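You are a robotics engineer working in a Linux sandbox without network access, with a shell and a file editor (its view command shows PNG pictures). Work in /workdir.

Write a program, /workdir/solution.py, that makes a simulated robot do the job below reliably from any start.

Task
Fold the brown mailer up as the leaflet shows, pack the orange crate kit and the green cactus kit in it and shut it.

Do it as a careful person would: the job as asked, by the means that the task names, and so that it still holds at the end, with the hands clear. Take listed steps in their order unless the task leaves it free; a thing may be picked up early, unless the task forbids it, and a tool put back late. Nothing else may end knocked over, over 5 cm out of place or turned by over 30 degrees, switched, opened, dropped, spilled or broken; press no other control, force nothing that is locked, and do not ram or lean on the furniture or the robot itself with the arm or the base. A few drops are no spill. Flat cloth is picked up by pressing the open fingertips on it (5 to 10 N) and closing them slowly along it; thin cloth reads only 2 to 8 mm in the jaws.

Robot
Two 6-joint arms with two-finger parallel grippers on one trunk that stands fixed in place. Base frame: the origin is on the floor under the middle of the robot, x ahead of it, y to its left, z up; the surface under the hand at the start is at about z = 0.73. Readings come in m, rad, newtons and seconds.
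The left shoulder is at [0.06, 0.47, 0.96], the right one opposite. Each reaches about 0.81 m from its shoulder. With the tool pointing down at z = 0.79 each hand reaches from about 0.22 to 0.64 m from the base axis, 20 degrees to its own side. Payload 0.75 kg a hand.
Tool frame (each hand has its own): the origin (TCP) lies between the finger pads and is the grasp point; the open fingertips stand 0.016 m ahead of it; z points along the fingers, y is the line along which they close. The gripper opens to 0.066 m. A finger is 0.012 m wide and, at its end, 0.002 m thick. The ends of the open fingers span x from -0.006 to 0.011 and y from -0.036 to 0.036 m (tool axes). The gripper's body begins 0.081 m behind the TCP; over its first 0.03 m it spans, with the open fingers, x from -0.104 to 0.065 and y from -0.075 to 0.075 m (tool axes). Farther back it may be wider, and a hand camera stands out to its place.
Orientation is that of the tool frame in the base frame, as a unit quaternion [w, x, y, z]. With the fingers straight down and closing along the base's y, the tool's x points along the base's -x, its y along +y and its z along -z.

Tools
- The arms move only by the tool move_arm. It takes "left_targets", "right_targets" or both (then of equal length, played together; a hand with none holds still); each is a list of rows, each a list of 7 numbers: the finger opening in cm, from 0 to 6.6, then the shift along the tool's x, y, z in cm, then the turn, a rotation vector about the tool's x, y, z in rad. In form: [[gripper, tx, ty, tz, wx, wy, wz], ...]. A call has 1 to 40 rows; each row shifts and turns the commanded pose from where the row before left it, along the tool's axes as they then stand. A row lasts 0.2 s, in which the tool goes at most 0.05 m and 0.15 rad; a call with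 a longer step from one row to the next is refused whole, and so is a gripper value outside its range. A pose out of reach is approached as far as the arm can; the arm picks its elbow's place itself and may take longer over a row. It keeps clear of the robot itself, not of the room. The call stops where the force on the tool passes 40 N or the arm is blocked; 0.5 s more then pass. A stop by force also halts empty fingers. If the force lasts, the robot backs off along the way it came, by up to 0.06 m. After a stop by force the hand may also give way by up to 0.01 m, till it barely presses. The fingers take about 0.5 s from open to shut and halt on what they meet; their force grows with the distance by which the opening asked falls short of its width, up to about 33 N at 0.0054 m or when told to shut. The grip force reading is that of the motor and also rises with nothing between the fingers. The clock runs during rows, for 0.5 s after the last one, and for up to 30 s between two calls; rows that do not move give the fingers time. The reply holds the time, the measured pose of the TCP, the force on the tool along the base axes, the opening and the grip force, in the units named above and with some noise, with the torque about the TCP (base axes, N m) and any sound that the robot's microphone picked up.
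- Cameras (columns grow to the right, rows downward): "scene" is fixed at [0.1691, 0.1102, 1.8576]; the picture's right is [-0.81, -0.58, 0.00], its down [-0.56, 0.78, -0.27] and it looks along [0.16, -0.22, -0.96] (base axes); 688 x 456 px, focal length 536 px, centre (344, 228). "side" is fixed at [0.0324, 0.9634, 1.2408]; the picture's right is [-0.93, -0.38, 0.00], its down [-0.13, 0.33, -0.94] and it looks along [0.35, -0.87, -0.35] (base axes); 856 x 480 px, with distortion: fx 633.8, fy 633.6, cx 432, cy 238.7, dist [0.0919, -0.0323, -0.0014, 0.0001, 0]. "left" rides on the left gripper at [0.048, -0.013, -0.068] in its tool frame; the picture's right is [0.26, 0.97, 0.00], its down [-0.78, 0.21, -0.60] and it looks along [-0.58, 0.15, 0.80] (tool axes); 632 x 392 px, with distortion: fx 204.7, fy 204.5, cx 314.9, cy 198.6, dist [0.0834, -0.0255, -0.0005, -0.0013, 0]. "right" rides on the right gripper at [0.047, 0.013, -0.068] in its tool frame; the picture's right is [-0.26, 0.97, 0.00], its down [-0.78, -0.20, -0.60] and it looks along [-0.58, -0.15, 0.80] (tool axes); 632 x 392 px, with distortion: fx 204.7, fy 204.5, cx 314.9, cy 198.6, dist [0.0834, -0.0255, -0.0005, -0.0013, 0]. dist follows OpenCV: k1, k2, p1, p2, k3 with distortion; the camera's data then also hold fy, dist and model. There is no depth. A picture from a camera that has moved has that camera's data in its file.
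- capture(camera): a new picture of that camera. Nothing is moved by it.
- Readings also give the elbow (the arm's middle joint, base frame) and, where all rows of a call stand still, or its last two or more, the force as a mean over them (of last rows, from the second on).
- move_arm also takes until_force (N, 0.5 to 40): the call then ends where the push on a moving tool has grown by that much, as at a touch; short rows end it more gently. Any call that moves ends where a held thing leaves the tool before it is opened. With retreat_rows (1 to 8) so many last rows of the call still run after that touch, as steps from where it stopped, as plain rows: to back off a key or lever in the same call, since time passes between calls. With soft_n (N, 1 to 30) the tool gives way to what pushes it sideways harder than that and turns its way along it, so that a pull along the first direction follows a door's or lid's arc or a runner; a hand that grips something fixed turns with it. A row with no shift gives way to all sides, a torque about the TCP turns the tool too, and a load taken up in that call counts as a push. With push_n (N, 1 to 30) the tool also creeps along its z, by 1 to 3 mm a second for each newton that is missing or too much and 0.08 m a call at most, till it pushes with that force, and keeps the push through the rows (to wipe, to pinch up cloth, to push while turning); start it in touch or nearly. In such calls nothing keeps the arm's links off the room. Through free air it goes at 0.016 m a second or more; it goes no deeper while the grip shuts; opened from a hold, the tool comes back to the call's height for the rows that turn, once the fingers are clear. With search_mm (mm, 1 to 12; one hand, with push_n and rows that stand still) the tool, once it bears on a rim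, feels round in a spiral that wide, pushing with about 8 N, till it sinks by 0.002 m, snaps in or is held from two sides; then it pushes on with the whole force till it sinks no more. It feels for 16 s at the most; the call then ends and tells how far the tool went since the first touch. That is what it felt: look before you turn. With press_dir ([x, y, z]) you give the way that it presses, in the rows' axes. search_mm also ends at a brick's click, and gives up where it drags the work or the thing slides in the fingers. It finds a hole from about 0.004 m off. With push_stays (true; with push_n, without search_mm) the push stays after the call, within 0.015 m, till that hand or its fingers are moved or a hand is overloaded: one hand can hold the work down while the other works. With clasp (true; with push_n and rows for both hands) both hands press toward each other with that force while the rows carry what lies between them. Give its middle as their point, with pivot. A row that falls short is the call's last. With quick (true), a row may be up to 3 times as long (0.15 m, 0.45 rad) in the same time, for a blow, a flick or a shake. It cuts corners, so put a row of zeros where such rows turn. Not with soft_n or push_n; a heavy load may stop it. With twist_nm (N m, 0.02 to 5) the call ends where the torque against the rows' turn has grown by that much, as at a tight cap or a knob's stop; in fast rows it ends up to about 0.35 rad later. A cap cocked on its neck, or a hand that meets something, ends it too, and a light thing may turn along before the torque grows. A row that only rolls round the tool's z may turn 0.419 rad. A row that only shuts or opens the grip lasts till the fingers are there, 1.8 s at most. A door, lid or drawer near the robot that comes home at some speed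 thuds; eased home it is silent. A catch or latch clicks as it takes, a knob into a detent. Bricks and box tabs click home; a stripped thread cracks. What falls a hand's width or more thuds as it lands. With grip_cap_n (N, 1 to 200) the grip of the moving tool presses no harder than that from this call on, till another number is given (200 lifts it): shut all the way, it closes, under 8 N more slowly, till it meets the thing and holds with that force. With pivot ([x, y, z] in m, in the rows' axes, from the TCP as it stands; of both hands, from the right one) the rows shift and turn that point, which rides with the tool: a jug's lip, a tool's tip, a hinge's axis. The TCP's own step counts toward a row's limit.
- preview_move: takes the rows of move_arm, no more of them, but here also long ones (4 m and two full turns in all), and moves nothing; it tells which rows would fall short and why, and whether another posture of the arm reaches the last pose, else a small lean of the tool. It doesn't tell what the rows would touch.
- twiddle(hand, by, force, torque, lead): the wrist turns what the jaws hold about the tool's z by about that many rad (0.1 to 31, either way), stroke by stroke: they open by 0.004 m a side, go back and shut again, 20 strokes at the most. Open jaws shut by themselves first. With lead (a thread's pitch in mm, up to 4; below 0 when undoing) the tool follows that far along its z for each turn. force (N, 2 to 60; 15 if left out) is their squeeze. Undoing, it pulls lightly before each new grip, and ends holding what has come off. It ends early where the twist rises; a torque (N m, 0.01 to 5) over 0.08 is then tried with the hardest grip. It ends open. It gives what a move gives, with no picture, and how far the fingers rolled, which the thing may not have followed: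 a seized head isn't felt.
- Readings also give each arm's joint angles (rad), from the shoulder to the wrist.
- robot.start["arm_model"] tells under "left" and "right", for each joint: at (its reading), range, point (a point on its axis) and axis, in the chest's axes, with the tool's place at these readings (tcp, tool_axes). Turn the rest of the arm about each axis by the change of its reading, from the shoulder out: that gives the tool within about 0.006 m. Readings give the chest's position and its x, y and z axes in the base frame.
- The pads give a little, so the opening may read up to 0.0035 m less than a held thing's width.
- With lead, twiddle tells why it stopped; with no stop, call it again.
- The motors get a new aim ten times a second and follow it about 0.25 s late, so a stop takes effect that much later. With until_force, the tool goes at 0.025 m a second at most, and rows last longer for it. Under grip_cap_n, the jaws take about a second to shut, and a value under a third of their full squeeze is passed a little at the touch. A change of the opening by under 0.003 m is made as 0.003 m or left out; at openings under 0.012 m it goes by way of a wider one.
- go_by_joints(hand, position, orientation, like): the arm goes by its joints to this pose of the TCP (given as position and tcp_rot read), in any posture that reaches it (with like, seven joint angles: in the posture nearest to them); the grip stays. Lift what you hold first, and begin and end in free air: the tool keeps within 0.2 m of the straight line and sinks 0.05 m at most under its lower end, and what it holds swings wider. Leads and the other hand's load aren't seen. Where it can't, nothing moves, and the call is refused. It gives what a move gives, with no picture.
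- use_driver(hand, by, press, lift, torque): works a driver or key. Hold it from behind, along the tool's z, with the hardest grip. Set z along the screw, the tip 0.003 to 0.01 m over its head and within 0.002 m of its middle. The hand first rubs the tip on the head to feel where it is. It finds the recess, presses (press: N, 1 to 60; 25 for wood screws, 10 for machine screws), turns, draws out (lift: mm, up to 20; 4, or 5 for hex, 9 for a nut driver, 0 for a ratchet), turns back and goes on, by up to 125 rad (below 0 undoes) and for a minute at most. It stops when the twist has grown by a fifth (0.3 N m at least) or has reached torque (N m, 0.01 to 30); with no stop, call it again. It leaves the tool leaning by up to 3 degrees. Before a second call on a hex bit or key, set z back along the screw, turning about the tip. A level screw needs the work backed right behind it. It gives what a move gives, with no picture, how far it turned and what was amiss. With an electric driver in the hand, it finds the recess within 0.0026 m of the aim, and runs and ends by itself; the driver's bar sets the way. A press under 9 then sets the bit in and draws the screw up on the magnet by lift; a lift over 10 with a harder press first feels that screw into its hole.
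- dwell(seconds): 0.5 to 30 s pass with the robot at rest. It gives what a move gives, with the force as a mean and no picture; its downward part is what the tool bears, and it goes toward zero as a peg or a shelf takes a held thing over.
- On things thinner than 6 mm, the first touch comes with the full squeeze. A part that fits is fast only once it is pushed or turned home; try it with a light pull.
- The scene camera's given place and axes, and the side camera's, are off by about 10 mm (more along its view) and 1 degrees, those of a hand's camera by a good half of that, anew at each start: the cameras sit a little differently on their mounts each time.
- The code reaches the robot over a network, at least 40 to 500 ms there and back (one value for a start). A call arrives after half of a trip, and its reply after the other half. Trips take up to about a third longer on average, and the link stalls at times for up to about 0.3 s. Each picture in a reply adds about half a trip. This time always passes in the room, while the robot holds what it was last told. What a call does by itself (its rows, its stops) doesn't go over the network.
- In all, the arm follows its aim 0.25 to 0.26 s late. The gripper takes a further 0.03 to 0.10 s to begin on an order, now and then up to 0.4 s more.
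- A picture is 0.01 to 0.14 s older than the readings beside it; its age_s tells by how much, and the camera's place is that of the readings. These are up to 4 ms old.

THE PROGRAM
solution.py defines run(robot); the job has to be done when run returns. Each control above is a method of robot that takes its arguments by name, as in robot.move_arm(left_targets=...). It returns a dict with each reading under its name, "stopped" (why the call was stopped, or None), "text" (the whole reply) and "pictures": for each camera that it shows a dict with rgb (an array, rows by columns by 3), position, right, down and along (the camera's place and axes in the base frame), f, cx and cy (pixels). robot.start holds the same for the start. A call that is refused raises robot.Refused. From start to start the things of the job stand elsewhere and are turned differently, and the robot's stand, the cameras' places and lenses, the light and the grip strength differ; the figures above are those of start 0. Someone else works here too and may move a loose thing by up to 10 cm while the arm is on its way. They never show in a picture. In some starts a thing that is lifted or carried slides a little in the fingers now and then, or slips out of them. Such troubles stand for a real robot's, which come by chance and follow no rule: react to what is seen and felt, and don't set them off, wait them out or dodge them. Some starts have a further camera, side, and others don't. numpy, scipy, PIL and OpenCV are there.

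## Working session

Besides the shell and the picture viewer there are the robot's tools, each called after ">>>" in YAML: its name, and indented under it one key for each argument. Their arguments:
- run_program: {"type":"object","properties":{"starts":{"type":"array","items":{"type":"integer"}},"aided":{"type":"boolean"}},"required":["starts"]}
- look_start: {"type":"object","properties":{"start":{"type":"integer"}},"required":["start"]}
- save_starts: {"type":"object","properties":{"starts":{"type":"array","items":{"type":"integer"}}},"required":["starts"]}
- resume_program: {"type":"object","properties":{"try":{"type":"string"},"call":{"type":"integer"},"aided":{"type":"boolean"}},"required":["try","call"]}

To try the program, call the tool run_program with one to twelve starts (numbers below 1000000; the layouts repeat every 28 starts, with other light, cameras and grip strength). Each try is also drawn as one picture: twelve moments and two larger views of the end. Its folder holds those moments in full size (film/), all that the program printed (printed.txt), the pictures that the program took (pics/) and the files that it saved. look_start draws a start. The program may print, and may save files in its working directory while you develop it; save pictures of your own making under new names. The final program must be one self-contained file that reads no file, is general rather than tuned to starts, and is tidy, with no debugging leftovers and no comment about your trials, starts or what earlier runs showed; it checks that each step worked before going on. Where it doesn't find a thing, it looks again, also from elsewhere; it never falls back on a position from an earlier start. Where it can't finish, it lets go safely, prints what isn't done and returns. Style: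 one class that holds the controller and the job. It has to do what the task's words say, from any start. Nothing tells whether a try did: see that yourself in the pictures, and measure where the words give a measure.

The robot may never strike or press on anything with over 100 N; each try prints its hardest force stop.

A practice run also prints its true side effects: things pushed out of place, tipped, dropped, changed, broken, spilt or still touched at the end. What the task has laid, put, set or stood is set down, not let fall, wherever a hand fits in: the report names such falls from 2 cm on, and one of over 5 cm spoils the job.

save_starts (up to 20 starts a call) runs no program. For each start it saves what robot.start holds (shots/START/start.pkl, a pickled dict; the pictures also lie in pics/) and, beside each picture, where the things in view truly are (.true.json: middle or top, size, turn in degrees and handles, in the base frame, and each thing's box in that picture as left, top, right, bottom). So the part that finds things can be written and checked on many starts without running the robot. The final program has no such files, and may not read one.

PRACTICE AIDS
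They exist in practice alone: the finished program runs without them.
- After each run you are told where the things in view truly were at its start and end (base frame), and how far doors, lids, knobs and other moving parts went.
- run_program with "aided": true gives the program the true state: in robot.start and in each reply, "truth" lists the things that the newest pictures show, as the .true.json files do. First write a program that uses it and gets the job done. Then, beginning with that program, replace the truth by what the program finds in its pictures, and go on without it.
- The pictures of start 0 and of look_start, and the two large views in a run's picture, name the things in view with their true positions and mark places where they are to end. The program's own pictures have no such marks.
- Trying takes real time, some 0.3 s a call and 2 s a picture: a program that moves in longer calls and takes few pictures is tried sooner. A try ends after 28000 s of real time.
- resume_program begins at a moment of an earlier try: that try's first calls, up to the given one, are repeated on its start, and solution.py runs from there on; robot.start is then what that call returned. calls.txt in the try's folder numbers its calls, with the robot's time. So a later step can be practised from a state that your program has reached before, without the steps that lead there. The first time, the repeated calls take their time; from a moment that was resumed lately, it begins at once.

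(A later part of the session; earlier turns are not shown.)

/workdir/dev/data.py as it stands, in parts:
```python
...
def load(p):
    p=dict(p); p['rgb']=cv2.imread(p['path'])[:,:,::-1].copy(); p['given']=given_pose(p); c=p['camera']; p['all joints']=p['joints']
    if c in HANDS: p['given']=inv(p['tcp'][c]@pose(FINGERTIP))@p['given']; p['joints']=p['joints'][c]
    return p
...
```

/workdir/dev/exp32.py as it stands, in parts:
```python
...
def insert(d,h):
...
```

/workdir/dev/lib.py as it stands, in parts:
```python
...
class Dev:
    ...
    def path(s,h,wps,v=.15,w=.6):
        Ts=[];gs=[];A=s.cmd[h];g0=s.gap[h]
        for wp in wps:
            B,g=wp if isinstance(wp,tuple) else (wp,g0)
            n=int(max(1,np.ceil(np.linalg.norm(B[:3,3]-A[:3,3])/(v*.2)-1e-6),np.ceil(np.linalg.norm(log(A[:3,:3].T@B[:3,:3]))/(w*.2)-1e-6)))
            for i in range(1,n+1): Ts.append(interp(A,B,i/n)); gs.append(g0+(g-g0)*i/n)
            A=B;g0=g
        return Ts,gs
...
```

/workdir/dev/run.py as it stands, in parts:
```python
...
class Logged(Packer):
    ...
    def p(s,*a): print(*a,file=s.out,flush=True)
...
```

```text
truly, at the end (base frame, m): brown mailer middle [0.377, -0.024, 0.731], turned -90.0 degrees; orange crate kit middle [0.378, -0.055, 0.741], turned 178.0 degrees; brown mailer inside top [0.381, -0.024, 0.733], turned -90.0 degrees; green cactus kit middle [0.38, 0.004, 0.742], turned -1.0 degrees; brown mailer left wall top middle [0.377, 0.062, 0.795], turned to 80.8 degrees (shut 90.0, open 0.0); brown mailer right wall top middle [0.376, -0.109, 0.795], turned to 79.0 degrees (shut 90.0, open 0.0); pink-potted cactus middle [0.387, 0.216, 0.74], turned 100.0 degrees; brown mailer left outer wall middle [0.377, 0.065, 0.763], turned to 89.6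 degrees (shut 90.0, open 0.0); brown mailer right outer wall middle [0.376, -0.112, 0.763], turned to 89.7 degrees (shut 90.0, open 0.0); brown mailer left inner wall middle [0.377, 0.058, 0.765], turned to 98.4 degrees (shut 90.0, open 0.0); red-potted cactus middle [0.43, 0.208, 0.74], turned -95.0 degrees; brown mailer left lid wing middle [0.378, 0.05, 0.769], turned to 97.9 degrees (shut 90.0, open 0.0); brown mailer right inner wall middle [0.376, -0.105, 0.765], turned to 100.2 degrees (shut 90.0, open 0.0); brown mailer right lid wing middle [0.377, -0.1, 0.769], turned to 91.6 degrees (shut 90.0, open 0.0); brown mailer left front ear middle [0.346, 0.062, 0.762], turned to 89.5 degrees (shut 90.0, open 0.0); brown mailer right front ear middle [0.344, -0.109, 0.762], turned to 89.5 degrees (shut 90.0, open 0.0)
truly, parts that move: brown mailer right outer wall turns from 90 (shut) to 0 (open) degrees: -0 at the start, -0 to 90.4 on the way, 89.7 at the end; brown mailer right back ear turns from 90 (shut) to 0 (open) degrees: 0 at the start, -0.2 to 165.3 on the way, 89.5 at the end; brown mailer right wall top turns from 90 (shut) to 0 (open) degrees: 0 at the start, -1.1 to 93 on the way, 79 at the end; brown mailer back wall turns from 90 (shut) to 0 (open) degrees: -0 at the start, -0.1 to 134 on the way, 91.2 at the end; brown mailer right inner wall turns from 90 (shut) to 0 (open) degrees: 0 at the start, -1.3 to 110.5 on the way, 100.2 at the end; brown mailer right front ear turns from 90 (shut) to 0 (open) degrees: -0 at the start, -72.8 to 165.1 on the way, 89.5 at the end; brown mailer right lid wing turns from 90 (shut) to 0 (open) degrees: 0 at the start, -5.6 to 172 on the way, 91.6 at the end; brown mailer front wall turns from 90 (shut) to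 0 (open) degrees: 0 at the start, 0 to 159.6 on the way, 89.2 at the end

start 220: the program ran to its end; ended at 887 s after 599 calls; force stops 2, the hardest at 40 N; side effects: none; picture: runs/112_start220/film.png
truly, at the start (base frame, m): brown mailer middle [0.455, -0.211, 0.731], turned -117.0 degrees; orange crate kit middle [0.634, 0.145, 0.738], turned -174.0 degrees; brown mailer inside top [0.458, -0.212, 0.733], turned -117.0 degrees; green cactus kit middle [0.446, 0.165, 0.739], turned 46.0 degrees; brown mailer right outer wall middle [0.4, -0.318, 0.731], turned to -0.0 degrees (shut 90.0, open 0.0); brown mailer right wall top middle [0.384, -0.349, 0.731], turned to 0.0 degrees (shut 90.0, open 0.0); brown mailer right back ear middle [0.482, -0.348, 0.731], turned to 0.0 degrees (shut 90.0, open 0.0); brown mailer right inner wall middle [0.369, -0.379, 0.731], turned to 0.0 degrees (shut 90.0, open 0.0); brown mailer right front ear middle [0.328, -0.269, 0.731], turned to -0.0 degrees (shut 90.0, open 0.0); brown mailer back wall middle [0.533, -0.251, 0.731], turned to -0.0 degrees (shut 90.0, open 0.0); brown mailer front wall middle [0.377, -0.171, 0.731], turned to 0.0 degrees (shut 90.0, open 0.0); brown mailer right lid wing middle [0.565, -0.379, 0.731], turned to 0.0 degrees (shut 90.0, open 0.0); plant shelf board middle [0.525, 0.624, 0.734], turned -89.0 degrees; brown mailer lid middle [0.61, -0.29, 0.731], turned to -0.0 degrees (shut 90.0, open 0.0); brown mailer left outer wall middle [0.509, -0.104, 0.731], turned to -0.0 degrees (shut 90.0, open 0.0); brown mailer left back ear middle [0.582, -0.152, 0.731], turned to 0.0 degrees (shut 90.0, open 0.0)
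truly, at the end (base frame, m): brown mailer middle [0.397, 0.037, 0.731], turned -103.0 degrees; orange crate kit middle [0.353, 0.425, 0.738], turned 44.0 degrees; brown mailer inside top [0.401, 0.036, 0.733], turned -103.0 degrees; green cactus kit middle [0.34, 0.294, 0.739], turned 45.0 degrees; brown mailer left lid wing middle [0.52, 0.111, 0.84], turned to 0.2 degrees (shut 90.0, open 0.0); brown mailer right wall top middle [0.367, -0.087, 0.784], turned to 43.4 degrees (shut 90.0, open 0.0); brown mailer left front ear middle [0.384, 0.129, 0.764], turned to 87.1 degrees (shut 90.0, open 0.0); brown mailer left back ear middle [0.46, 0.113, 0.769], turned to 82.1 degrees (shut 90.0, open 0.0); brown mailer right inner wall middle [0.374, -0.058, 0.797], turned to 66.9 degrees (shut 90.0, open 0.0); brown mailer left wall top middle [0.433, 0.188, 0.732], turned to 0.6 degrees (shut 90.0, open 0.0); brown mailer left outer wall middle [0.425, 0.154, 0.732], turned to 0.1 degrees (shut 90.0, open 0.0); brown mailer left inner wall middle [0.44, 0.221, 0.732], turned to 0.5 degrees (shut 90.0, open 0.0); brown mailer right lid wing middle [0.472, -0.084, 0.841], turned to 5.1 degrees (shut 90.0, open 0.0); brown mailer right outer wall middle [0.372, -0.068, 0.756], turned to 51.2 degrees (shut 90.0, open 0.0); brown mailer lid middle [0.497, 0.013, 0.84], turned to -4.0 degrees (shut 90.0, open 0.0); brown mailer right front ear middle [0.344, -0.041, 0.763], turned to 83.4 degrees (shut 90.0, open 0.0)
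truly, parts that move: brown mailer right outer wall turns from 90 (shut) to 0 (open) degrees: -0 at the start, -0 to 90.4 on the way, 51.2 at the end; brown mailer right wall top turns from 90 (shut) to 0 (open) degrees: 0 at the start, -0.6 to 86 on the way, 43.4 at the end; brown mailer right back ear turns from 90 (shut) to 0 (open) degrees: 0 at the start, -1.2 to 164.5 on the way, 83.4 at the end; brown mailer right inner wall turns from 90 (shut) to 0 (open) degrees: 0 at the start, -0.2 to 119.9 on the way, 66.9 at the end; brown mailer right front ear turns from 90 (shut) to 0 (open) degrees: -0 at the start, -72.8 to 163.1 on the way, 83.4 at the end; brown mailer back wall turns from 90 (shut) to 0 (open) degrees: -0 at the start, -0.1 to 134.9 on the way, 68.6 at the end; brown mailer front wall turns from 90 (shut) to 0 (open) degrees: 0 at the start, 0 to 159.6 on the way, 85.5 at the end; brown mailer right lid wing turns from 90 (shut) to 0 (open) degrees: 0 at the start, -4.1 to 90.7 on the way, 5.1 at the end

start 197: the program ran to its end; ended at 1139 s after 726 calls; force stops 0; side effects: none; picture: runs/112_start197/film.png
truly, at the start (base frame, m): brown mailer middle [0.398, -0.201, 0.731], turned -36.0 degrees; orange crate kit middle [0.574, 0.127, 0.738], turned 65.0 degrees; brown mailer inside top [0.401, -0.198, 0.733], turned -36.0 degrees; green cactus kit middle [0.332, 0.078, 0.739], turned 34.0 degrees; pink-potted cactus middle [0.43, 0.215, 0.753], turned -81.0 degrees; blue-potted cactus middle [0.49, 0.215, 0.745], turned -63.0 degrees; brown mailer left lid wing middle [0.419, -0.001, 0.731], turned to 0.0 degrees (shut 90.0, open 0.0); red-potted cactus middle [0.43, 0.275, 0.745], turned -90.0 degrees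; brown mailer front wall middle [0.347, -0.272, 0.731], turned to 0.0 degrees (shut 90.0, open 0.0); yellow-potted cactus middle [0.49, 0.275, 0.747], turned -72.0 degrees; white-potted cactus middle [0.55, 0.215, 0.749], turned -45.0 degrees; brown mailer right front ear middle [0.437, -0.336, 0.731], turned to -0.0 degrees (shut 90.0, open 0.0); brown mailer tuck flap middle [0.549, 0.007, 0.731], turned to -0.0 degrees (shut 90.0, open 0.0); brown mailer left back ear middle [0.36, -0.066, 0.731], turned to 0.0 degrees (shut 90.0, open 0.0); brown mailer right outer wall middle [0.496, -0.271, 0.731], turned to -0.0 degrees (shut 90.0, open 0.0); black-potted cactus middle [0.55, 0.275, 0.753], turned -54.0 degrees
truly, at the end (base frame, m): brown mailer middle [0.373, -0.021, 0.731], turned -92.0 degrees; orange crate kit middle [0.376, -0.045, 0.741], turned 176.0 degrees; brown mailer inside top [0.377, -0.021, 0.733], turned -92.0 degrees; green cactus kit middle [0.374, 0.008, 0.742], turned -3.0 degrees; brown mailer right wall top middle [0.37, -0.106, 0.795], turned to 78.6 degrees (shut 90.0, open 0.0); brown mailer left wall top middle [0.377, 0.064, 0.795], turned to 81.6 degrees (shut 90.0, open 0.0); pink-potted cactus middle [0.43, 0.22, 0.753], turned -84.0 degrees; brown mailer right outer wall middle [0.37, -0.11, 0.763], turned to 89.7 degrees (shut 90.0, open 0.0); brown mailer left outer wall middle [0.377, 0.067, 0.763], turned to 89.6 degrees (shut 90.0, open 0.0); brown mailer right inner wall middle [0.37, -0.103, 0.765], turned to 100.6 degrees (shut 90.0, open 0.0); brown mailer right lid wing middle [0.371, -0.096, 0.769], turned to 94.8 degrees (shut 90.0, open 0.0); brown mailer right front ear middle [0.338, -0.105, 0.762], turned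 to 89.5 degrees (shut 90.0, open 0.0); brown mailer left inner wall middle [0.377, 0.06, 0.765], turned to 97.7 degrees (shut 90.0, open 0.0); brown mailer right back ear middle [0.401, -0.108, 0.761], turned to 89.5 degrees (shut 90.0, open 0.0); brown mailer left lid wing middle [0.377, 0.053, 0.769], turned to 95.3 degrees (shut 90.0, open 0.0); brown mailer left front ear middle [0.345, 0.065, 0.762], turned to 89.5 degrees (shut 90.0, open 0.0)
truly, parts that move: brown mailer left lid wing turns from 90 (shut) to 0 (open) degrees: 0 at the start, 0 to 172 on the way, 95.3 at the end; brown mailer front wall turns from 90 (shut) to 0 (open) degrees: 0 at the start, 0 to 160.4 on the way, 89.2 at the end; brown mailer right front ear turns from 90 (shut) to 0 (open) degrees: -0 at the start, -75.5 to 171.6 on the way, 89.5 at the end; brown mailer tuck flap turns from 90 (shut) to 0 (open) degrees: -0 at the start, -0 to 117.3 on the way, 88.4 at the end; brown mailer left back ear turns from 90 (shut) to 0 (open) degrees: 0 at the start, -1.5 to 161.3 on the way, 89.5 at the end; brown mailer right outer wall turns from 90 (shut) to 0 (open) degrees: -0 at the start, -0 to 90.4 on the way, 89.7 at the end; brown mailer left front ear turns from 90 (shut) to 0 (open) degrees: -0 at the start, -75.5 to 169.4 on the way, 89.5 at the end; brown mailer right wall top turns from 90 (shut) to 0 (open) degrees: 0 at the start, -0.7 to 84.7 on the way, 78.6 at the end

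start 206: the program ran to its end; ended at 235 s after 170 calls; force stops 0; side effects: none; picture: runs/112_start206/film.png
truly, at the start (base frame, m): brown mailer middle [0.407, 0.026, 0.731], turned 167.0 degrees; orange crate kit middle [0.638, 0.202, 0.738], turned -45.0 degrees; brown mailer inside top [0.406, 0.022, 0.733], turned 167.0 degrees; green cactus kit middle [0.456, 0.217, 0.739], turned 117.0 degrees; pink-potted cactus middle [0.48, 0.315, 0.753], turned -81.0 degrees; brown mailer lid middle [0.369, -0.145, 0.731], turned to -0.0 degrees (shut 90.0, open 0.0); red-potted cactus middle [0.48, 0.375, 0.745], turned -90.0 degrees; brown mailer back wall middle [0.388, -0.06, 0.731], turned to -0.0 degrees (shut 90.0, open 0.0); blue-potted cactus middle [0.54, 0.315, 0.745], turned -63.0 degrees; brown mailer left lid wing middle [0.467, -0.167, 0.731], turned to 0.0 degrees (shut 90.0, open 0.0); yellow-potted cactus middle [0.54, 0.375, 0.747], turned -72.0 degrees; brown mailer left back ear middle [0.495, -0.083, 0.731], turned to 0.0 degrees (shut 90.0, open 0.0); brown mailer tuck flap middle [0.351, -0.225, 0.731], turned to -0.0 degrees (shut 90.0, open 0.0); brown mailer right lid wing middle [0.271, -0.123, 0.731], turned to 0.0 degrees (shut 90.0, open 0.0); white-potted cactus middle [0.6, 0.315, 0.749], turned -45.0 degrees; brown mailer right back ear middle [0.281, -0.035, 0.731], turned to 0.0 degrees (shut 90.0, open 0.0)
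truly, at the end (base frame, m): brown mailer middle [0.407, 0.026, 0.731], turned 167.0 degrees; orange crate kit middle [0.345, 0.414, 0.738], turned 46.0 degrees; brown mailer inside top [0.406, 0.022, 0.733], turned 167.0 degrees; green cactus kit middle [0.345, 0.295, 0.739], turned 45.0 degrees; brown mailer tuck flap middle [0.351, -0.225, 0.731], turned to -0.0 degrees (shut 90.0, open 0.0); brown mailer right front ear middle [0.318, 0.134, 0.731], turned to -0.0 degrees (shut 90.0, open 0.0); brown mailer lid middle [0.369, -0.145, 0.731], turned to -0.0 degrees (shut 90.0, open 0.0); brown mailer front wall middle [0.426, 0.111, 0.731], turned to 0.0 degrees (shut 90.0, open 0.0); brown mailer right outer wall middle [0.29, 0.052, 0.731], turned to -0.0 degrees (shut 90.0, open 0.0); brown mailer right lid wing middle [0.271, -0.123, 0.731], turned to 0.0 degrees (shut 90.0, open 0.0); brown mailer right wall top middle [0.256, 0.059, 0.731], turned to -0.0 degrees (shut 90.0, open 0.0); brown mailer right inner wall middle [0.222, 0.067, 0.731], turned to -0.0 degrees (shut 90.0, open 0.0); brown mailer left lid wing middle [0.467, -0.167, 0.731], turned to 0.0 degrees (shut 90.0, open 0.0); brown mailer back wall middle [0.388, -0.06, 0.731], turned to -0.0 degrees (shut 90.0, open 0.0); brown mailer right back ear middle [0.281, -0.035, 0.731], turned to 0.0 degrees (shut 90.0, open 0.0); pink-potted cactus middle [0.48, 0.315, 0.753], turned -81.0 degrees
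truly, parts that move: brown mailer lid turns from 90 (shut) to 0 (open) degrees: -0 at the start, -0 to -0 on the way, -0 at the end; brown mailer back wall turns from 90 (shut) to 0 (open) degrees: -0 at the start, -0 to -0 on the way, -0 at the end; brown mailer left lid wing turns from 90 (shut) to 0 (open) degrees: 0 at the start, 0 to 0 on the way, 0 at the end; brown mailer left back ear turns from 90 (shut) to 0 (open) degrees: 0 at the start, 0 to 0 on the way, 0 at the end; brown mailer tuck flap turns from 90 (shut) to 0 (open) degrees: -0 at the start, -0 to -0 on the way, -0 at the end; brown mailer right lid wing turns from 90 (shut) to 0 (open) degrees: 0 at the start, 0 to 0 on the way, 0 at the end; brown mailer right back ear turns from 90 (shut) to 0 (open) degrees: 0 at the start, 0 to 0 on the way, 0 at the end; brown mailer right front ear turns from 90 (shut) to 0 (open) degrees: -0 at the start, -0 to -0 on the way, -0 at the end

start 207: the program ran to its end; ended at 1204 s after 778 calls; force stops 0; side effects: none; picture: runs/112_start207/film.png
truly, at the start (base frame, m): brown mailer middle [0.493, -0.171, 0.731], turned 138.0 degrees; orange crate kit middle [0.341, 0.092, 0.738], turned 165.0 degrees; brown mailer inside top [0.491, -0.174, 0.733], turned 138.0 degrees; green cactus kit middle [0.568, 0.124, 0.739], turned -72.0 degrees; brown mailer right lid wing middle [0.302, -0.233, 0.731], turned to 0.0 degrees (shut 90.0, open 0.0); brown mailer right back ear middle [0.354, -0.161, 0.731], turned to 0.0 degrees (shut 90.0, open 0.0); brown mailer lid middle [0.376, -0.3, 0.731], turned to -0.0 degrees (shut 90.0, open 0.0); brown mailer back wall middle [0.434, -0.236, 0.731], turned to -0.0 degrees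 (shut 90.0, open 0.0); brown mailer tuck flap middle [0.321, -0.361, 0.731], turned to -0.0 degrees (shut 90.0, open 0.0); brown mailer right outer wall middle [0.404, -0.09, 0.731], turned to -0.0 degrees (shut 90.0, open 0.0); brown mailer right wall top middle [0.379, -0.067, 0.731], turned to 0.0 degrees (shut 90.0, open 0.0); brown mailer left lid wing middle [0.45, -0.367, 0.731], turned to 0.0 degrees (shut 90.0, open 0.0); brown mailer right inner wall middle [0.353, -0.044, 0.731], turned to 0.0 degrees (shut 90.0, open 0.0); brown mailer left back ear middle [0.517, -0.309, 0.731], turned to 0.0 degrees (shut 90.0, open 0.0); plant shelf board middle [0.475, 0.574, 0.734], turned -89.0 degrees; brown mailer right front ear middle [0.47, -0.033, 0.731], turned to -0.0 degrees (shut 90.0, open 0.0)
truly, at the end (base frame, m): brown mailer middle [0.406, -0.042, 0.731], turned -76.0 degrees; orange crate kit middle [0.407, -0.074, 0.741], turned 12.0 degrees; brown mailer inside top [0.41, -0.041, 0.733], turned -76.0 degrees; green cactus kit middle [0.401, -0.012, 0.742], turned -166.0 degrees; brown mailer right wall top middle [0.427, -0.124, 0.795], turned to 78.8 degrees (shut 90.0, open 0.0); brown mailer left wall top middle [0.386, 0.041, 0.795], turned to 81.0 degrees (shut 90.0, open 0.0); brown mailer right front ear middle [0.396, -0.132, 0.762], turned to 89.5 degrees (shut 90.0, open 0.0); brown mailer right outer wall middle [0.428, -0.127, 0.763], turned to 89.7 degrees (shut 90.0, open 0.0); brown mailer left outer wall middle [0.385, 0.044, 0.763], turned to 89.6 degrees (shut 90.0, open 0.0); brown mailer right lid wing middle [0.426, -0.116, 0.769], turned to 90.1 degrees (shut 90.0, open 0.0); brown mailer right inner wall middle [0.426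, -0.121, 0.765], turned to 100.4 degrees (shut 90.0, open 0.0); brown mailer left lid wing middle [0.389, 0.033, 0.769], turned to 91.3 degrees (shut 90.0, open 0.0); brown mailer left inner wall middle [0.387, 0.037, 0.765], turned to 98.2 degrees (shut 90.0, open 0.0); brown mailer left back ear middle [0.416, 0.048, 0.761], turned to 89.5 degrees (shut 90.0, open 0.0); brown mailer left front ear middle [0.355, 0.033, 0.762], turned to 89.5 degrees (shut 90.0, open 0.0); brown mailer right back ear middle [0.457, -0.117, 0.761], turned to 89.5 degrees (shut 90.0, open 0.0)
truly, parts that move: brown mailer right lid wing turns from 90 (shut) to 0 (open) degrees: 0 at the start, -4.2 to 171.2 on the way, 90.1 at the end; brown mailer right back ear turns from 90 (shut) to 0 (open) degrees: 0 at the start, -2.7 to 164.1 on the way, 89.5 at the end; brown mailer lid turns from 90 (shut) to 0 (open) degrees: -0 at the start, -18.7 to 91.5 on the way, 91.5 at the end; brown mailer back wall turns from 90 (shut) to 0 (open) degrees: -0 at the start, -0.1 to 136 on the way, 89.2 at the end; brown mailer tuck flap turns from 90 (shut) to 0 (open) degrees: -0 at the start, -0 to 121.1 on the way, 88.1 at the end; brown mailer right outer wall turns from 90 (shut) to 0 (open) degrees: -0 at the start, -0 to 90.4 on the way, 89.7 at the end; brown mailer right wall top turns from 90 (shut) to 0 (open) degrees: 0 at the start, -0.7 to 91.6 on the way, 78.8 at the end; brown mailer left lid wing turns from 90 (shut) to 0 (open) degrees: 0 at the start, 0 to 172 on the way, 91.3 at the end

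start 221: the program ran to its end; ended at 1386 s after 945 calls; force stops 0; side effects: cs pink tipped; cs white tipped; cs white was pushed out of place; cs pink was pushed out of place; picture: runs/112_start221/film.png
truly, at the start (base frame, m): brown mailer middle [0.465, -0.191, 0.731], turned -171.0 degrees; orange crate kit middle [0.478, -0.007, 0.738], turned -159.0 degrees; brown mailer inside top [0.466, -0.195, 0.733], turned -171.0 degrees; green cactus kit middle [0.354, 0.02, 0.739], turned 172.0 degrees; pink-potted cactus middle [0.43, 0.165, 0.753], turned -81.0 degrees; brown mailer right lid wing middle [0.393, -0.38, 0.731], turned to 0.0 degrees (shut 90.0, open 0.0); brown mailer lid middle [0.492, -0.364, 0.731], turned to -0.0 degrees (shut 90.0, open 0.0); blue-potted cactus middle [0.49, 0.165, 0.745], turned -63.0 degrees; red-potted cactus middle [0.43, 0.225, 0.745], turned -90.0 degrees; brown mailer right back ear middle [0.37, -0.294, 0.731], turned to 0.0 degrees (shut 90.0, open 0.0); brown mailer tuck flap middle [0.505, -0.445, 0.731], turned to -0.0 degrees (shut 90.0, open 0.0); brown mailer back wall middle [0.479, -0.279, 0.731], turned to -0.0 degrees (shut 90.0, open 0.0); brown mailer right front ear middle [0.343, -0.123, 0.731], turned to -0.0 degrees (shut 90.0, open 0.0); brown mailer front wall middle [0.452, -0.105, 0.731], turned to 0.0 degrees (shut 90.0, open 0.0); brown mailer left lid wing middle [0.591, -0.348, 0.731], turned to 0.0 degrees (shut 90.0, open 0.0); white-potted cactus middle [0.55, 0.165, 0.749], turned -45.0 degrees
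truly, at the end (base frame, m): brown mailer middle [0.368, -0.015, 0.731], turned -86.0 degrees; orange crate kit middle [0.377, -0.046, 0.741], turned 3.0 degrees; brown mailer inside top [0.372, -0.015, 0.733], turned -86.0 degrees; green cactus kit middle [0.371, 0.014, 0.742], turned -178.0 degrees; brown mailer right wall top middle [0.374, -0.1, 0.795], turned to 75.2 degrees (shut 90.0, open 0.0); brown mailer left wall top middle [0.363, 0.07, 0.795], turned to 82.0 degrees (shut 90.0, open 0.0); brown mailer right outer wall middle [0.374, -0.104, 0.763], turned to 89.7 degrees (shut 90.0, open 0.0); brown mailer left outer wall middle [0.363, 0.073, 0.763], turned to 89.6 degrees (shut 90.0, open 0.0); brown mailer right inner wall middle [0.374, -0.096, 0.765], turned to 103.9 degrees (shut 90.0, open 0.0); brown mailer right lid wing middle [0.374, -0.092, 0.769], turned to 90.0 degrees (shut 90.0, open 0.0); brown mailer left lid wing middle [0.365, 0.061, 0.769], turned to 91.5 degrees (shut 90.0, open 0.0); brown mailer left inner wall middle [0.363, 0.066, 0.764], turned to 97.3 degrees (shut 90.0, open 0.0); brown mailer right front ear middle [0.342, -0.102, 0.762], turned to 89.5 degrees (shut 90.0, open 0.0); brown mailer left front ear middle [0.331, 0.068, 0.762], turned to 89.5 degrees (shut 90.0, open 0.0); brown mailer right back ear middle [0.405, -0.098, 0.761], turned to 89.5 degrees (shut 90.0, open 0.0); pink-potted cactus middle [0.386, 0.244, 0.742], turned -118.0 degrees
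truly, parts that move: brown mailer right lid wing turns from 90 (shut) to 0 (open) degrees: 0 at the start, -4.9 to 172 on the way, 90 at the end; brown mailer lid turns from 90 (shut) to 0 (open) degrees: -0 at the start, -17.6 to 91.3 on the way, 91.3 at the end; brown mailer right back ear turns from 90 (shut) to 0 (open) degrees: 0 at the start, -1.2 to 164 on the way, 89.5 at the end; brown mailer tuck flap turns from 90 (shut) to 0 (open) degrees: -0 at the start, -0.1 to 122.9 on the way, 88.3 at the end; brown mailer back wall turns from 90 (shut) to 0 (open) degrees: -0 at the start, -0.1 to 134.9 on the way, 91.2 at the end; brown mailer right front ear turns from 90 (shut) to 0 (open) degrees: -0 at the start, -76.7 to 165.4 on the way, 89.5 at the end; brown mailer front wall turns from 90 (shut) to 0 (open) degrees: 0 at the start, 0 to 160.8 on the way, 89.2 at the end; brown mailer left lid wing turns from 90 (shut) to 0 (open) degrees: 0 at the start, 0 to 172 on the way, 91.5 at the end

start 214: the program ran to its end; ended at 128 s after 82 calls; force stops 0; side effects: none; picture: runs/112_start214/film.png
truly, at the start (base frame, m): brown mailer middle [0.334, 0.016, 0.731], turned -131.0 degrees; orange crate kit middle [0.552, 0.212, 0.738], turned 114.0 degrees; brown mailer inside top [0.337, 0.013, 0.733], turned -131.0 degrees; green cactus kit middle [0.381, 0.286, 0.739], turned 56.0 degrees; brown mailer right outer wall middle [0.256, -0.075, 0.731], turned to -0.0 degrees (shut 90.0, open 0.0); brown mailer right wall top middle [0.233, -0.102, 0.731], turned to 0.0 degrees (shut 90.0, open 0.0); brown mailer right back ear middle [0.328, -0.124, 0.731], turned to 0.0 degrees (shut 90.0, open 0.0); brown mailer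 right front ear middle [0.197, -0.011, 0.731], turned to -0.0 degrees (shut 90.0, open 0.0); brown mailer right inner wall middle [0.211, -0.128, 0.731], turned to 0.0 degrees (shut 90.0, open 0.0); brown mailer back wall middle [0.401, -0.042, 0.731], turned to -0.0 degrees (shut 90.0, open 0.0); brown mailer front wall middle [0.268, 0.073, 0.731], turned to 0.0 degrees (shut 90.0, open 0.0); pink-potted cactus middle [0.48, 0.365, 0.753], turned -81.0 degrees; brown mailer right lid wing middle [0.401, -0.174, 0.731], turned to 0.0 degrees (shut 90.0, open 0.0); blue-potted cactus middle [0.54, 0.365, 0.745], turned -63.0 degrees; red-potted cactus middle [0.48, 0.425, 0.745], turned -90.0 degrees; brown mailer lid middle [0.467, -0.098, 0.731], turned to -0.0 degrees (shut 90.0, open 0.0)
truly, at the end (base frame, m): brown mailer middle [0.334, 0.016, 0.731], turned -131.0 degrees; orange crate kit middle [0.351, 0.411, 0.738], turned -134.0 degrees; brown mailer inside top [0.337, 0.013, 0.733], turned -131.0 degrees; green cactus kit middle [0.381, 0.286, 0.739], turned 56.0 degrees; brown mailer left front ear middle [0.341, 0.155, 0.731], turned to -0.0 degrees (shut 90.0, open 0.0); brown mailer left outer wall middle [0.413, 0.107, 0.731], turned to -0.0 degrees (shut 90.0, open 0.0); brown mailer right lid wing middle [0.401, -0.174, 0.731], turned to 0.0 degrees (shut 90.0, open 0.0); brown mailer left wall top middle [0.435, 0.133, 0.731], turned to 0.0 degrees (shut 90.0, open 0.0); brown mailer front wall middle [0.268, 0.073, 0.731], turned to 0.0 degrees (shut 90.0, open 0.0); brown mailer right back ear middle [0.328, -0.124, 0.731], turned to 0.0 degrees (shut 90.0, open 0.0); brown mailer left inner wall middle [0.458, 0.159, 0.731], turned to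 0.0 degrees (shut 90.0, open 0.0); brown mailer right inner wall middle [0.211, -0.128, 0.731], turned to 0.0 degrees (shut 90.0, open 0.0); brown mailer left back ear middle [0.472, 0.042, 0.731], turned to 0.0 degrees (shut 90.0, open 0.0); brown mailer right wall top middle [0.233, -0.102, 0.731], turned to 0.0 degrees (shut 90.0, open 0.0); brown mailer right outer wall middle [0.256, -0.075, 0.731], turned to -0.0 degrees (shut 90.0, open 0.0); brown mailer lid middle [0.467, -0.098, 0.731], turned to -0.0 degrees (shut 90.0, open 0.0)
truly, parts that move: brown mailer right outer wall turns from 90 (shut) to 0 (open) degrees: -0 at the start, -0 to -0 on the way, -0 at the end; brown mailer right wall top turns from 90 (shut) to 0 (open) degrees: 0 at the start, 0 to 0 on the way, 0 at the end; brown mailer right back ear turns from 90 (shut) to 0 (open) degrees: 0 at the start, 0 to 0 on the way, 0 at the end; brown mailer right front ear turns from 90 (shut) to 0 (open) degrees: -0 at the start, -0 to -0 on the way, -0 at the end; brown mailer right inner wall turns from 90 (shut) to 0 (open) degrees: 0 at the start, 0 to 0 on the way, 0 at the end; brown mailer back wall turns from 90 (shut) to 0 (open) degrees: -0 at the start, -0 to -0 on the way, -0 at the end; brown mailer front wall turns from 90 (shut) to 0 (open) degrees: 0 at the start, 0 to 0 on the way, 0 at the end; brown mailer right lid wing turns from 90 (shut) to 0 (open) degrees: 0 at the start, 0 to 0 on the way, 0 at the end
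```

```bash
cd /workdir; for s in 205 201 199 203 212 210 220 197 206 207 221 214; do echo "--- $s"; grep -E "mishap|GAVE|Error|STOPPED|== END|short|resync " runs/112_start$s/log.txt | sed -E 's/ [lr]e[-0-9,]+ g[0-9.]+//g; s/ hand out of reach, approached as far as the arm can//; s/the force on the tool passed its limit/F/' | cut -c1-135 | head -12; done
```

```text
--- 205
44 64s   mishap: the jaws missed the orange kit | 367,-152,-125 
50 73s   resync | 367,-152,-125 
== END (call 718, 1047s, real 2437s cpu 198s)
--- 201
30 50s   mishap: the orange kit is not where it was | 316,-49,-127 
36 61s   resync | 316,-49,-127 
625 1006s   mishap: its check failed CLICK | 374,-5,-92 F=90 B=89 L=-7 lo=90 lt=81 lw=92 ro=90 rt=81 ri=98 rw=-5 rfe=90 rbe=90
636 1027s   mishap: its check failed CLICK | 376,-5,-93 F=90 B=89 L=-6 lo=90 lt=81 lw=96 ro=90 rt=81 ri=98 rw=-5 rfe=90 rbe=90
== END (call 706, 1158s, real 2561s cpu 205s)
--- 199
40 48s   mishap: the orange kit is not to be seen | 319,-123,-95 
64 73s   mishap: the orange kit is not to be seen | 319,-123,-95 
88 98s   mishap: the orange kit is not to be seen | 319,-123,-95 
112 123s   mishap: the orange kit is not to be seen | 319,-123,-95 
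GAVE UP could not move the kits aside: the orange kit is not to be seen
--- 203
38 57s   mishap: the orange kit is not where it was | 302,-139,-97 
   STOPPED drag>slide:1140 stopped in row 1 (left hand): F at 40 N (the readings
409 695s   mishap: the side flap's edge did not come up | 381,51,-95 F=73 B=60 L=-3 lfe=89 lbe=86 rfe=81 rbe=84
416 715s   resync | 379,50,-95 F=73 B=60 L=-3 lfe=89 lbe=86 rfe=79
   STOPPED drag>slide:1135 stopped in row 4 (left hand): F at 40 N (the readings
471 801s   mishap: the side flap's edge did not come up | 393,46,-95 F=73 B=61 L=-3 lfe=89 lbe=86 rfe=79 rbe=84
478 820s   resync | 392,48,-96 F=73 B=61 L=-3 lfe=89 lbe=86 rfe=79
   STOPPED drag>slide:1135 stopped in row 4 (left hand): F at 40 N (the readings
533 905s   mishap: the side flap's edge did not come up | 391,39,-95 F=74 B=61 L=-3 lfe=89 lbe=86 rfe=79 rbe=84
783 1304s   mishap: the green kit is not to be seen CLICK | 371,-23,-91 B=89 L=-3 lt=80 lfe=90 ro=90 rt=79 ri=100 rw=-4 rfe=90 rbe=90
807 1333s   mishap: the green kit is not to be seen CLICK | 371,-23,-91 F=89 B=89 L=-3 lt=80 ro=90 rt=79 ri=100 rw=-4 rfe=90 rbe=90
831 1362s   mishap: the green kit is not to be seen CLICK | 371,-23,-91 F=89 B=89 L=-3 lt=80 ro=90 rt=79 ri=100 rw=-4 rfe=90 rbe=90
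--- 212
   STOPPED fold_side>roll_over:1819 stopped in row 5 (right hand): the held thing left the tool; the commanded pose is now the
464 867s   mishap: the jaws missed the side flap | 391,-27,-92 F=88 B=89 lo=35 li=-15 lfe=84 lbe=85 ro=90 rt=79 ri=100 rfe=90 rbe=90
484 906s   mishap: the jaws missed the side flap | 384,-32,-94 F=88 B=88 lo=26 li=-19 lfe=84 lbe=85 ro=90 rt=79 ri=100 rfe=90 rbe=90
504 944s   mishap: the jaws missed the side flap | 377,-35,-96 F=88 B=88 lo=22 li=-19 lfe=84 lbe=85 ro=90 rt=79 ri=101 rfe=90 rbe=90
529 988s   mishap: the jaws missed the side flap | 390,-28,-100 F=88 B=88 lo=29 li=-19 lfe=84 lbe=85 ro=90 rt=78 ri=101 rfe=90 rbe=90
GAVE UP could not fold the left side wall: the jaws missed the side flap
--- 210
   STOPPED fold_side>roll_over:1819 stopped in row 5 (left hand): the held thing left the tool; the commanded pose is now the 
642 924s   mishap: its check failed CLICK | 370,-24,-91 F=89 B=90 L=-5 lt=80 lw=92 ro=90 rt=79 ri=100 rw=-5 rfe=90 rbe=90
653 944s   mishap: its check failed CLICK | 371,-24,-92 F=89 B=89 L=-5 lt=80 lw=95 ro=90 rt=79 ri=100 rw=-5 rfe=90 rbe=90
   STOPPED shut_lid>tuck_in:1996 stopped in row 3 (right hand): the held thing left the tool; the commanded pose is now the
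== END (call 724, 1068s, real 2606s cpu 203s)
--- 220
495 696s   mishap: its check failed | 395,-22,-89 lfe=87 lbe=82 ro=52 rt=45 ri=69 rw=-4 rfe=84 rbe=84
533 762s   mishap: the side wall does not roll [o90.1 t65.6 tab 79.0,2.9] | 387,-2,-94 B=91 lfe=88 lbe=95 ro=90 rt=66 ri=112 rfe=90 rbe
   STOPPED fold_side>roll_over:1819 stopped in row 7 (right hand): F at 40 N (the reading
   STOPPED fold_side>roll_over:1819 stopped in row 5 (right hand): F at 40 N (the reading
578 842s   mishap: stopped in row 5 (right hand): F at 40 N (the readings are from after the stop); the commanded pose is now the measu
593 870s   mishap: the mailer is not to be seen | 397,37,-103 F=86 B=69 L=-4 lfe=87 lbe=82 ro=51 rt=43 ri=67 rw=5 rfe=83 rbe=83
GAVE UP could not fold the right side wall: the mailer is not to be seen
--- 197
386 594s   mishap: the side flap's edge did not come up | 389,-8,-89 F=77 B=59 L=-5 lfe=86 lbe=82 rt=9 rfe=87 rbe=82
   STOPPED fold_side>roll_over:1819 stopped in row 5 (right hand): the held thing left the tool; the commanded pose is now the
645 992s   mishap: its check failed CLICK | 371,-18,-92 F=89 B=89 L=-6 lo=90 lt=81 lw=92 ro=90 rt=79 ri=100 rw=-5 rfe=90 rbe=90
700 1089s   mishap: its check failed CLICK | 377,-20,-92 F=90 B=90 L=-6 T=50 lo=90 lt=82 li=98 lw=96 lfe=90 lbe=90 rt=79 rw=92
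== END (call 726, 1139s, real 2592s cpu 219s)
--- 206
23 29s   mishap: its check failed | 407,26,167 
85 134s   mishap: the orange kit is not to be seen | 407,26,167 
111 164s   mishap: the orange kit is not to be seen | 407,26,167 
137 193s   mishap: the orange kit is not to be seen | 407,26,167 
163 222s   mishap: the orange kit is not to be seen | 407,26,167 
GAVE UP could not move the kits aside: the orange kit is not to be seen
--- 207
116 180s   mishap: the mailer is not to be seen | 343,-44,-99 
   STOPPED fold_side>roll_over:1819 stopped in row 5 (left hand): the held thing left the tool; the commanded pose is now the 
741 1134s   mishap: its check failed CLICK | 375,-23,-91 lo=90 lt=81 li=99 lw=91 lfe=90 lbe=90 ro=90 rt=80 ri=100 rw=90 rfe=90 rbe=90
759 1165s   mishap: its check failed CLICK | 389,-40,-85 lo=90 lt=81 li=98 lw=91 lfe=90 lbe=90 ro=90 rt=79 ri=100 rw=90 rfe=90 rbe=90
== END (call 778, 1204s, real 2832s cpu 246s)
--- 221
504 748s   mishap: its check failed | 397,-25,-89 lfe=84 ro=49 rt=39 ri=72 rw=-5 rfe=85 rbe=84
614 904s   mishap: its check failed | 406,-32,-80 lfe=81 lbe=82 ro=52 rt=39 ri=72 rw=-5 rfe=87 rbe=84
== END (call 945, 1386s, real 3292s cpu 243s)
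--- 214
40 72s   mishap: the orange kit is out of reach | 334,16,-131 
53 88s   mishap: the orange kit is out of reach | 334,16,-131 
65 103s   mishap: the orange kit is out of reach | 334,16,-131 
77 118s   mishap: the orange kit is out of reach | 334,16,-131 
GAVE UP could not move the kits aside: the orange kit is out of reach
```

```bash
cd /workdir && cat dev/kitlik.py; for s in 205 201 199 203 206 214; do echo "--- $s"; grep -E "locate_kit|find_kit|gauge|held " runs/112_start$s/log.txt | cut -c1-100 | head -9; done
```

```text
import sys; sys.path.insert(0,'/workdir/dev')
from data import *
import multiprocessing as mp
def one(a):
    run,s,p=a; d=offline([p]); d.capture=lambda c:load(p); v=d.view(p['camera']); n=p['names'][0]; t=p['truth'].get(KITNAME[n])
    if 'find_kit' in p['where'] :
        if not t: return s,'f?'
        l,k=match_kit(n,v,pose([*t['centre'][:2],TABLE]),.04)
    else: l,k=match_kit(n,v,pose([.42,.12,TABLE]),.42)
    ok=t and norm(k[:2,3]-t['centre'][:2])<.02
    return s,f"{'F' if 'find_kit' in p['where'] else ''}{n[0]}{p['camera'][0]}{l*100:.0f}{'' if ok else 'X'}"
jobs=[]
for s in sys.argv[2:]:
    L,P=pickle.load(open(f'/workdir/runs/{sys.argv[1]}_start{s}/log.pkl','rb'))
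    for p in P:
        p['dir']=f'/workdir/runs/{sys.argv[1]}_start{s}'; p['path']=p['dir']+'/'+p['file']
        if p['names'] and p['names'][0] in KITS: jobs.append((sys.argv[1],s,p))
R=mp.Pool(2).map(one,jobs,1)
for s in sys.argv[2:]: print(s,*[r for a,r in R if a==s])
--- 205
   gauge [ 0.6 -2.7 -0.4]
   locate_kit orange [645. 107.] err [-5.5 -0.7] tilt 0
   locate_kit green [536.  90.] err [ 1.7 -0.7] tilt 0
   locate_kit green [536.  90.] err [ 1.7 -0.7] tilt 0
   find_kit green [535.  89.] err [ 0.8 -1.4] tilt 0
   locate_kit green [348. 298.] err [ 0.8 -0.5] tilt 0
   locate_kit orange [645. 107.] err [-5.5 -0.7] tilt 0
   find_kit orange [652. 107.] err [ 0.9 -0.5] tilt 0
   locate_kit orange [661. 109.] err [-4.9 -1.4] tilt 0
--- 201
   gauge [ 0.  -4.6 -0.2]
   locate_kit orange [606. 167.] err [ 0.6 -0.3] tilt 0
   locate_kit green [594.  52.] err [ 0.2 -0.2] tilt 0
   locate_kit orange [606. 167.] err [ 0.6 -0.3] tilt 0
   locate_kit orange [605. 233.] err [ 0.5 -0.6] tilt 0
   locate_kit green [594.  52.] err [ 0.2 -0.2] tilt 0
   locate_kit orange [605. 233.] err [ 0.5 -0.6] tilt 0
   find_kit orange [606. 232.] err [ 2.2 -1.1] tilt 0
   locate_kit orange [347. 289.] err [ 1.5 -0.4] tilt 0
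--- 199
   gauge [4.6 1.6 0.4]
--- 203
   gauge [3.7 0.2 0.1]
   locate_kit orange [369. 170.] err [-1.8  2.8] tilt 0
   locate_kit green [652. 201.] err [-0.6  1.9] tilt 0
   locate_kit orange [369. 170.] err [-1.8  2.8] tilt 0
   locate_kit orange [467. 164.] err [-1.5  3.1] tilt 0
   locate_kit green [652. 201.] err [-0.6  1.9] tilt 0
   locate_kit orange [467. 164.] err [-1.5  3.1] tilt 0
   find_kit orange [468. 161.] err [-0.7  0.3] tilt 0
   locate_kit orange [348. 290.] err [-2.1  1.1] tilt 0
--- 206
   gauge [ 2.6 -5.   0.1]
   gauge [ 2.6 -3.7 -0.1]
   locate_kit orange [640. 198.] err [-0.4 -0.5] tilt 0
   locate_kit green [459. 212.] err [ 0.3 -1. ] tilt 0
   locate_kit green [459. 212.] err [ 0.3 -1. ] tilt 0
   find_kit green [460. 213.] err [ 1.  -0.6] tilt 0
   locate_kit green [349. 290.] err [ 1.1 -0.9] tilt 0
   locate_kit orange [640. 198.] err [-0.4 -0.5] tilt 0
   find_kit orange [638. 197.] err [-2.7 -1.6] tilt 0
--- 214
   gauge [-6.5  0.4  0.5]
   locate_kit orange [540. 212.] err [-5.5 -0.4] tilt 0
   locate_kit green [371. 287.] err [-3.3  0.2] tilt 0
   locate_kit green [371. 287.] err [-3.3  0.2] tilt 0
   locate_kit orange [540. 212.] err [-5.5 -0.4] tilt 0
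   find_kit orange [544. 212.] err [-1.9 -0.5] tilt 0
   locate_kit orange [199. 463.] err [-145.3   51.8] tilt 0
   locate_kit orange [199. 480.] err [-145.3   68.6] tilt 0
   locate_kit green [371. 287.] err [-3.3  0.2] tilt 0
```

```bash
cd /workdir && python3 dev/kitlik.py 112 199 206 203 214 | cut -c1-420; python3 - <<'EOF'
import sys; sys.path.insert(0,'/workdir/dev')
from data import *
rows=[]
for s,sel in((199,0),(206,-1),(203,-1),(214,-1)):
    L,P=pickle.load(open(f'runs/112_start{s}/log.pkl','rb'))
    ps=[p for p in P if p['names'] and p['names'][0] in KITS and 'find_kit' not in p['where']]
    k=ps[sel]['look'] if s!=214 else [p['look'] for p in ps if p['names'][0]=='orange'][-1]; ps=[p for p in ps if p['look']==k]
    ims=[cv2.resize(cv2.imread(f"runs/112_start{s}/{p['file']}"),(480,310)) for p in ps if p['camera']!='right'][:3]
    rows.append(np.hstack(ims+[np.zeros((310,480,3),np.uint8)]*(3-len(ims))))
cv2.imwrite('tmp/a.png',np.vstack(rows))
EOF
```

```text
199 os28 ol12X or29X os28 ol13X or29X os28 ol18X or27X os28 ol27 or27X os28 ol11X or28X os28 ol12X or28X os28 ol17X or28X os28 ol27 or27X os28 ol11X or27X os28 ol12X or28X os28 ol17X or28X os28 ol28 or27X os28 ol11X or29X os28 ol12X or29X os28 ol16X or29X os28 ol29 or29X
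206 os38 gs49 gs49 Fgl56 gs15X gl59 os38 Fol66 os16X ol24 or31X os15X ol17X or31X os15X ol36 or31X os15X ol5X or31X os15X ol18 or30X os15X ol12X or31X os15X ol30 or31X os15X ol8X or31X os14X ol15X or31X os15X ol14X or31X os15X ol33 or31X os15X ol5X or31X os15X ol11X or31X os15X ol15X or30X os16X ol37 or31X os15X ol2X or30X
203 os12X ol36 or36 os12X ol37 or36 os57 gs39 os57 Fol7X os55 gs39 os55 Fol74 os15X ol68 gs39 Fgl41 gs18X gl51 os23 ol28 or40 os12X ol51 Fol70 gs18X gl12X gr35 gs17X gl24 gr35 gs18X gl38 gr35 gs18X gl9X gr35 gs18X gl13X gr36 gs18X gl27 gr36 gs18X gl38 gr36 gs18X gl9X gr36 gs17X gl12X gr36 gs17X gl20 gr35 gs18X gl40 gr35 gs18X gl10X gr35 gs17X gl12X gr35 gs17X gl24 gr36 gs18X gl38 gr36 gs18X gl11X gr35
214 os42 gs34 gs34 os42 Fol75 os29X os31X gs34 os31X os30X gs33 os30X os30X gs34 os31X
```

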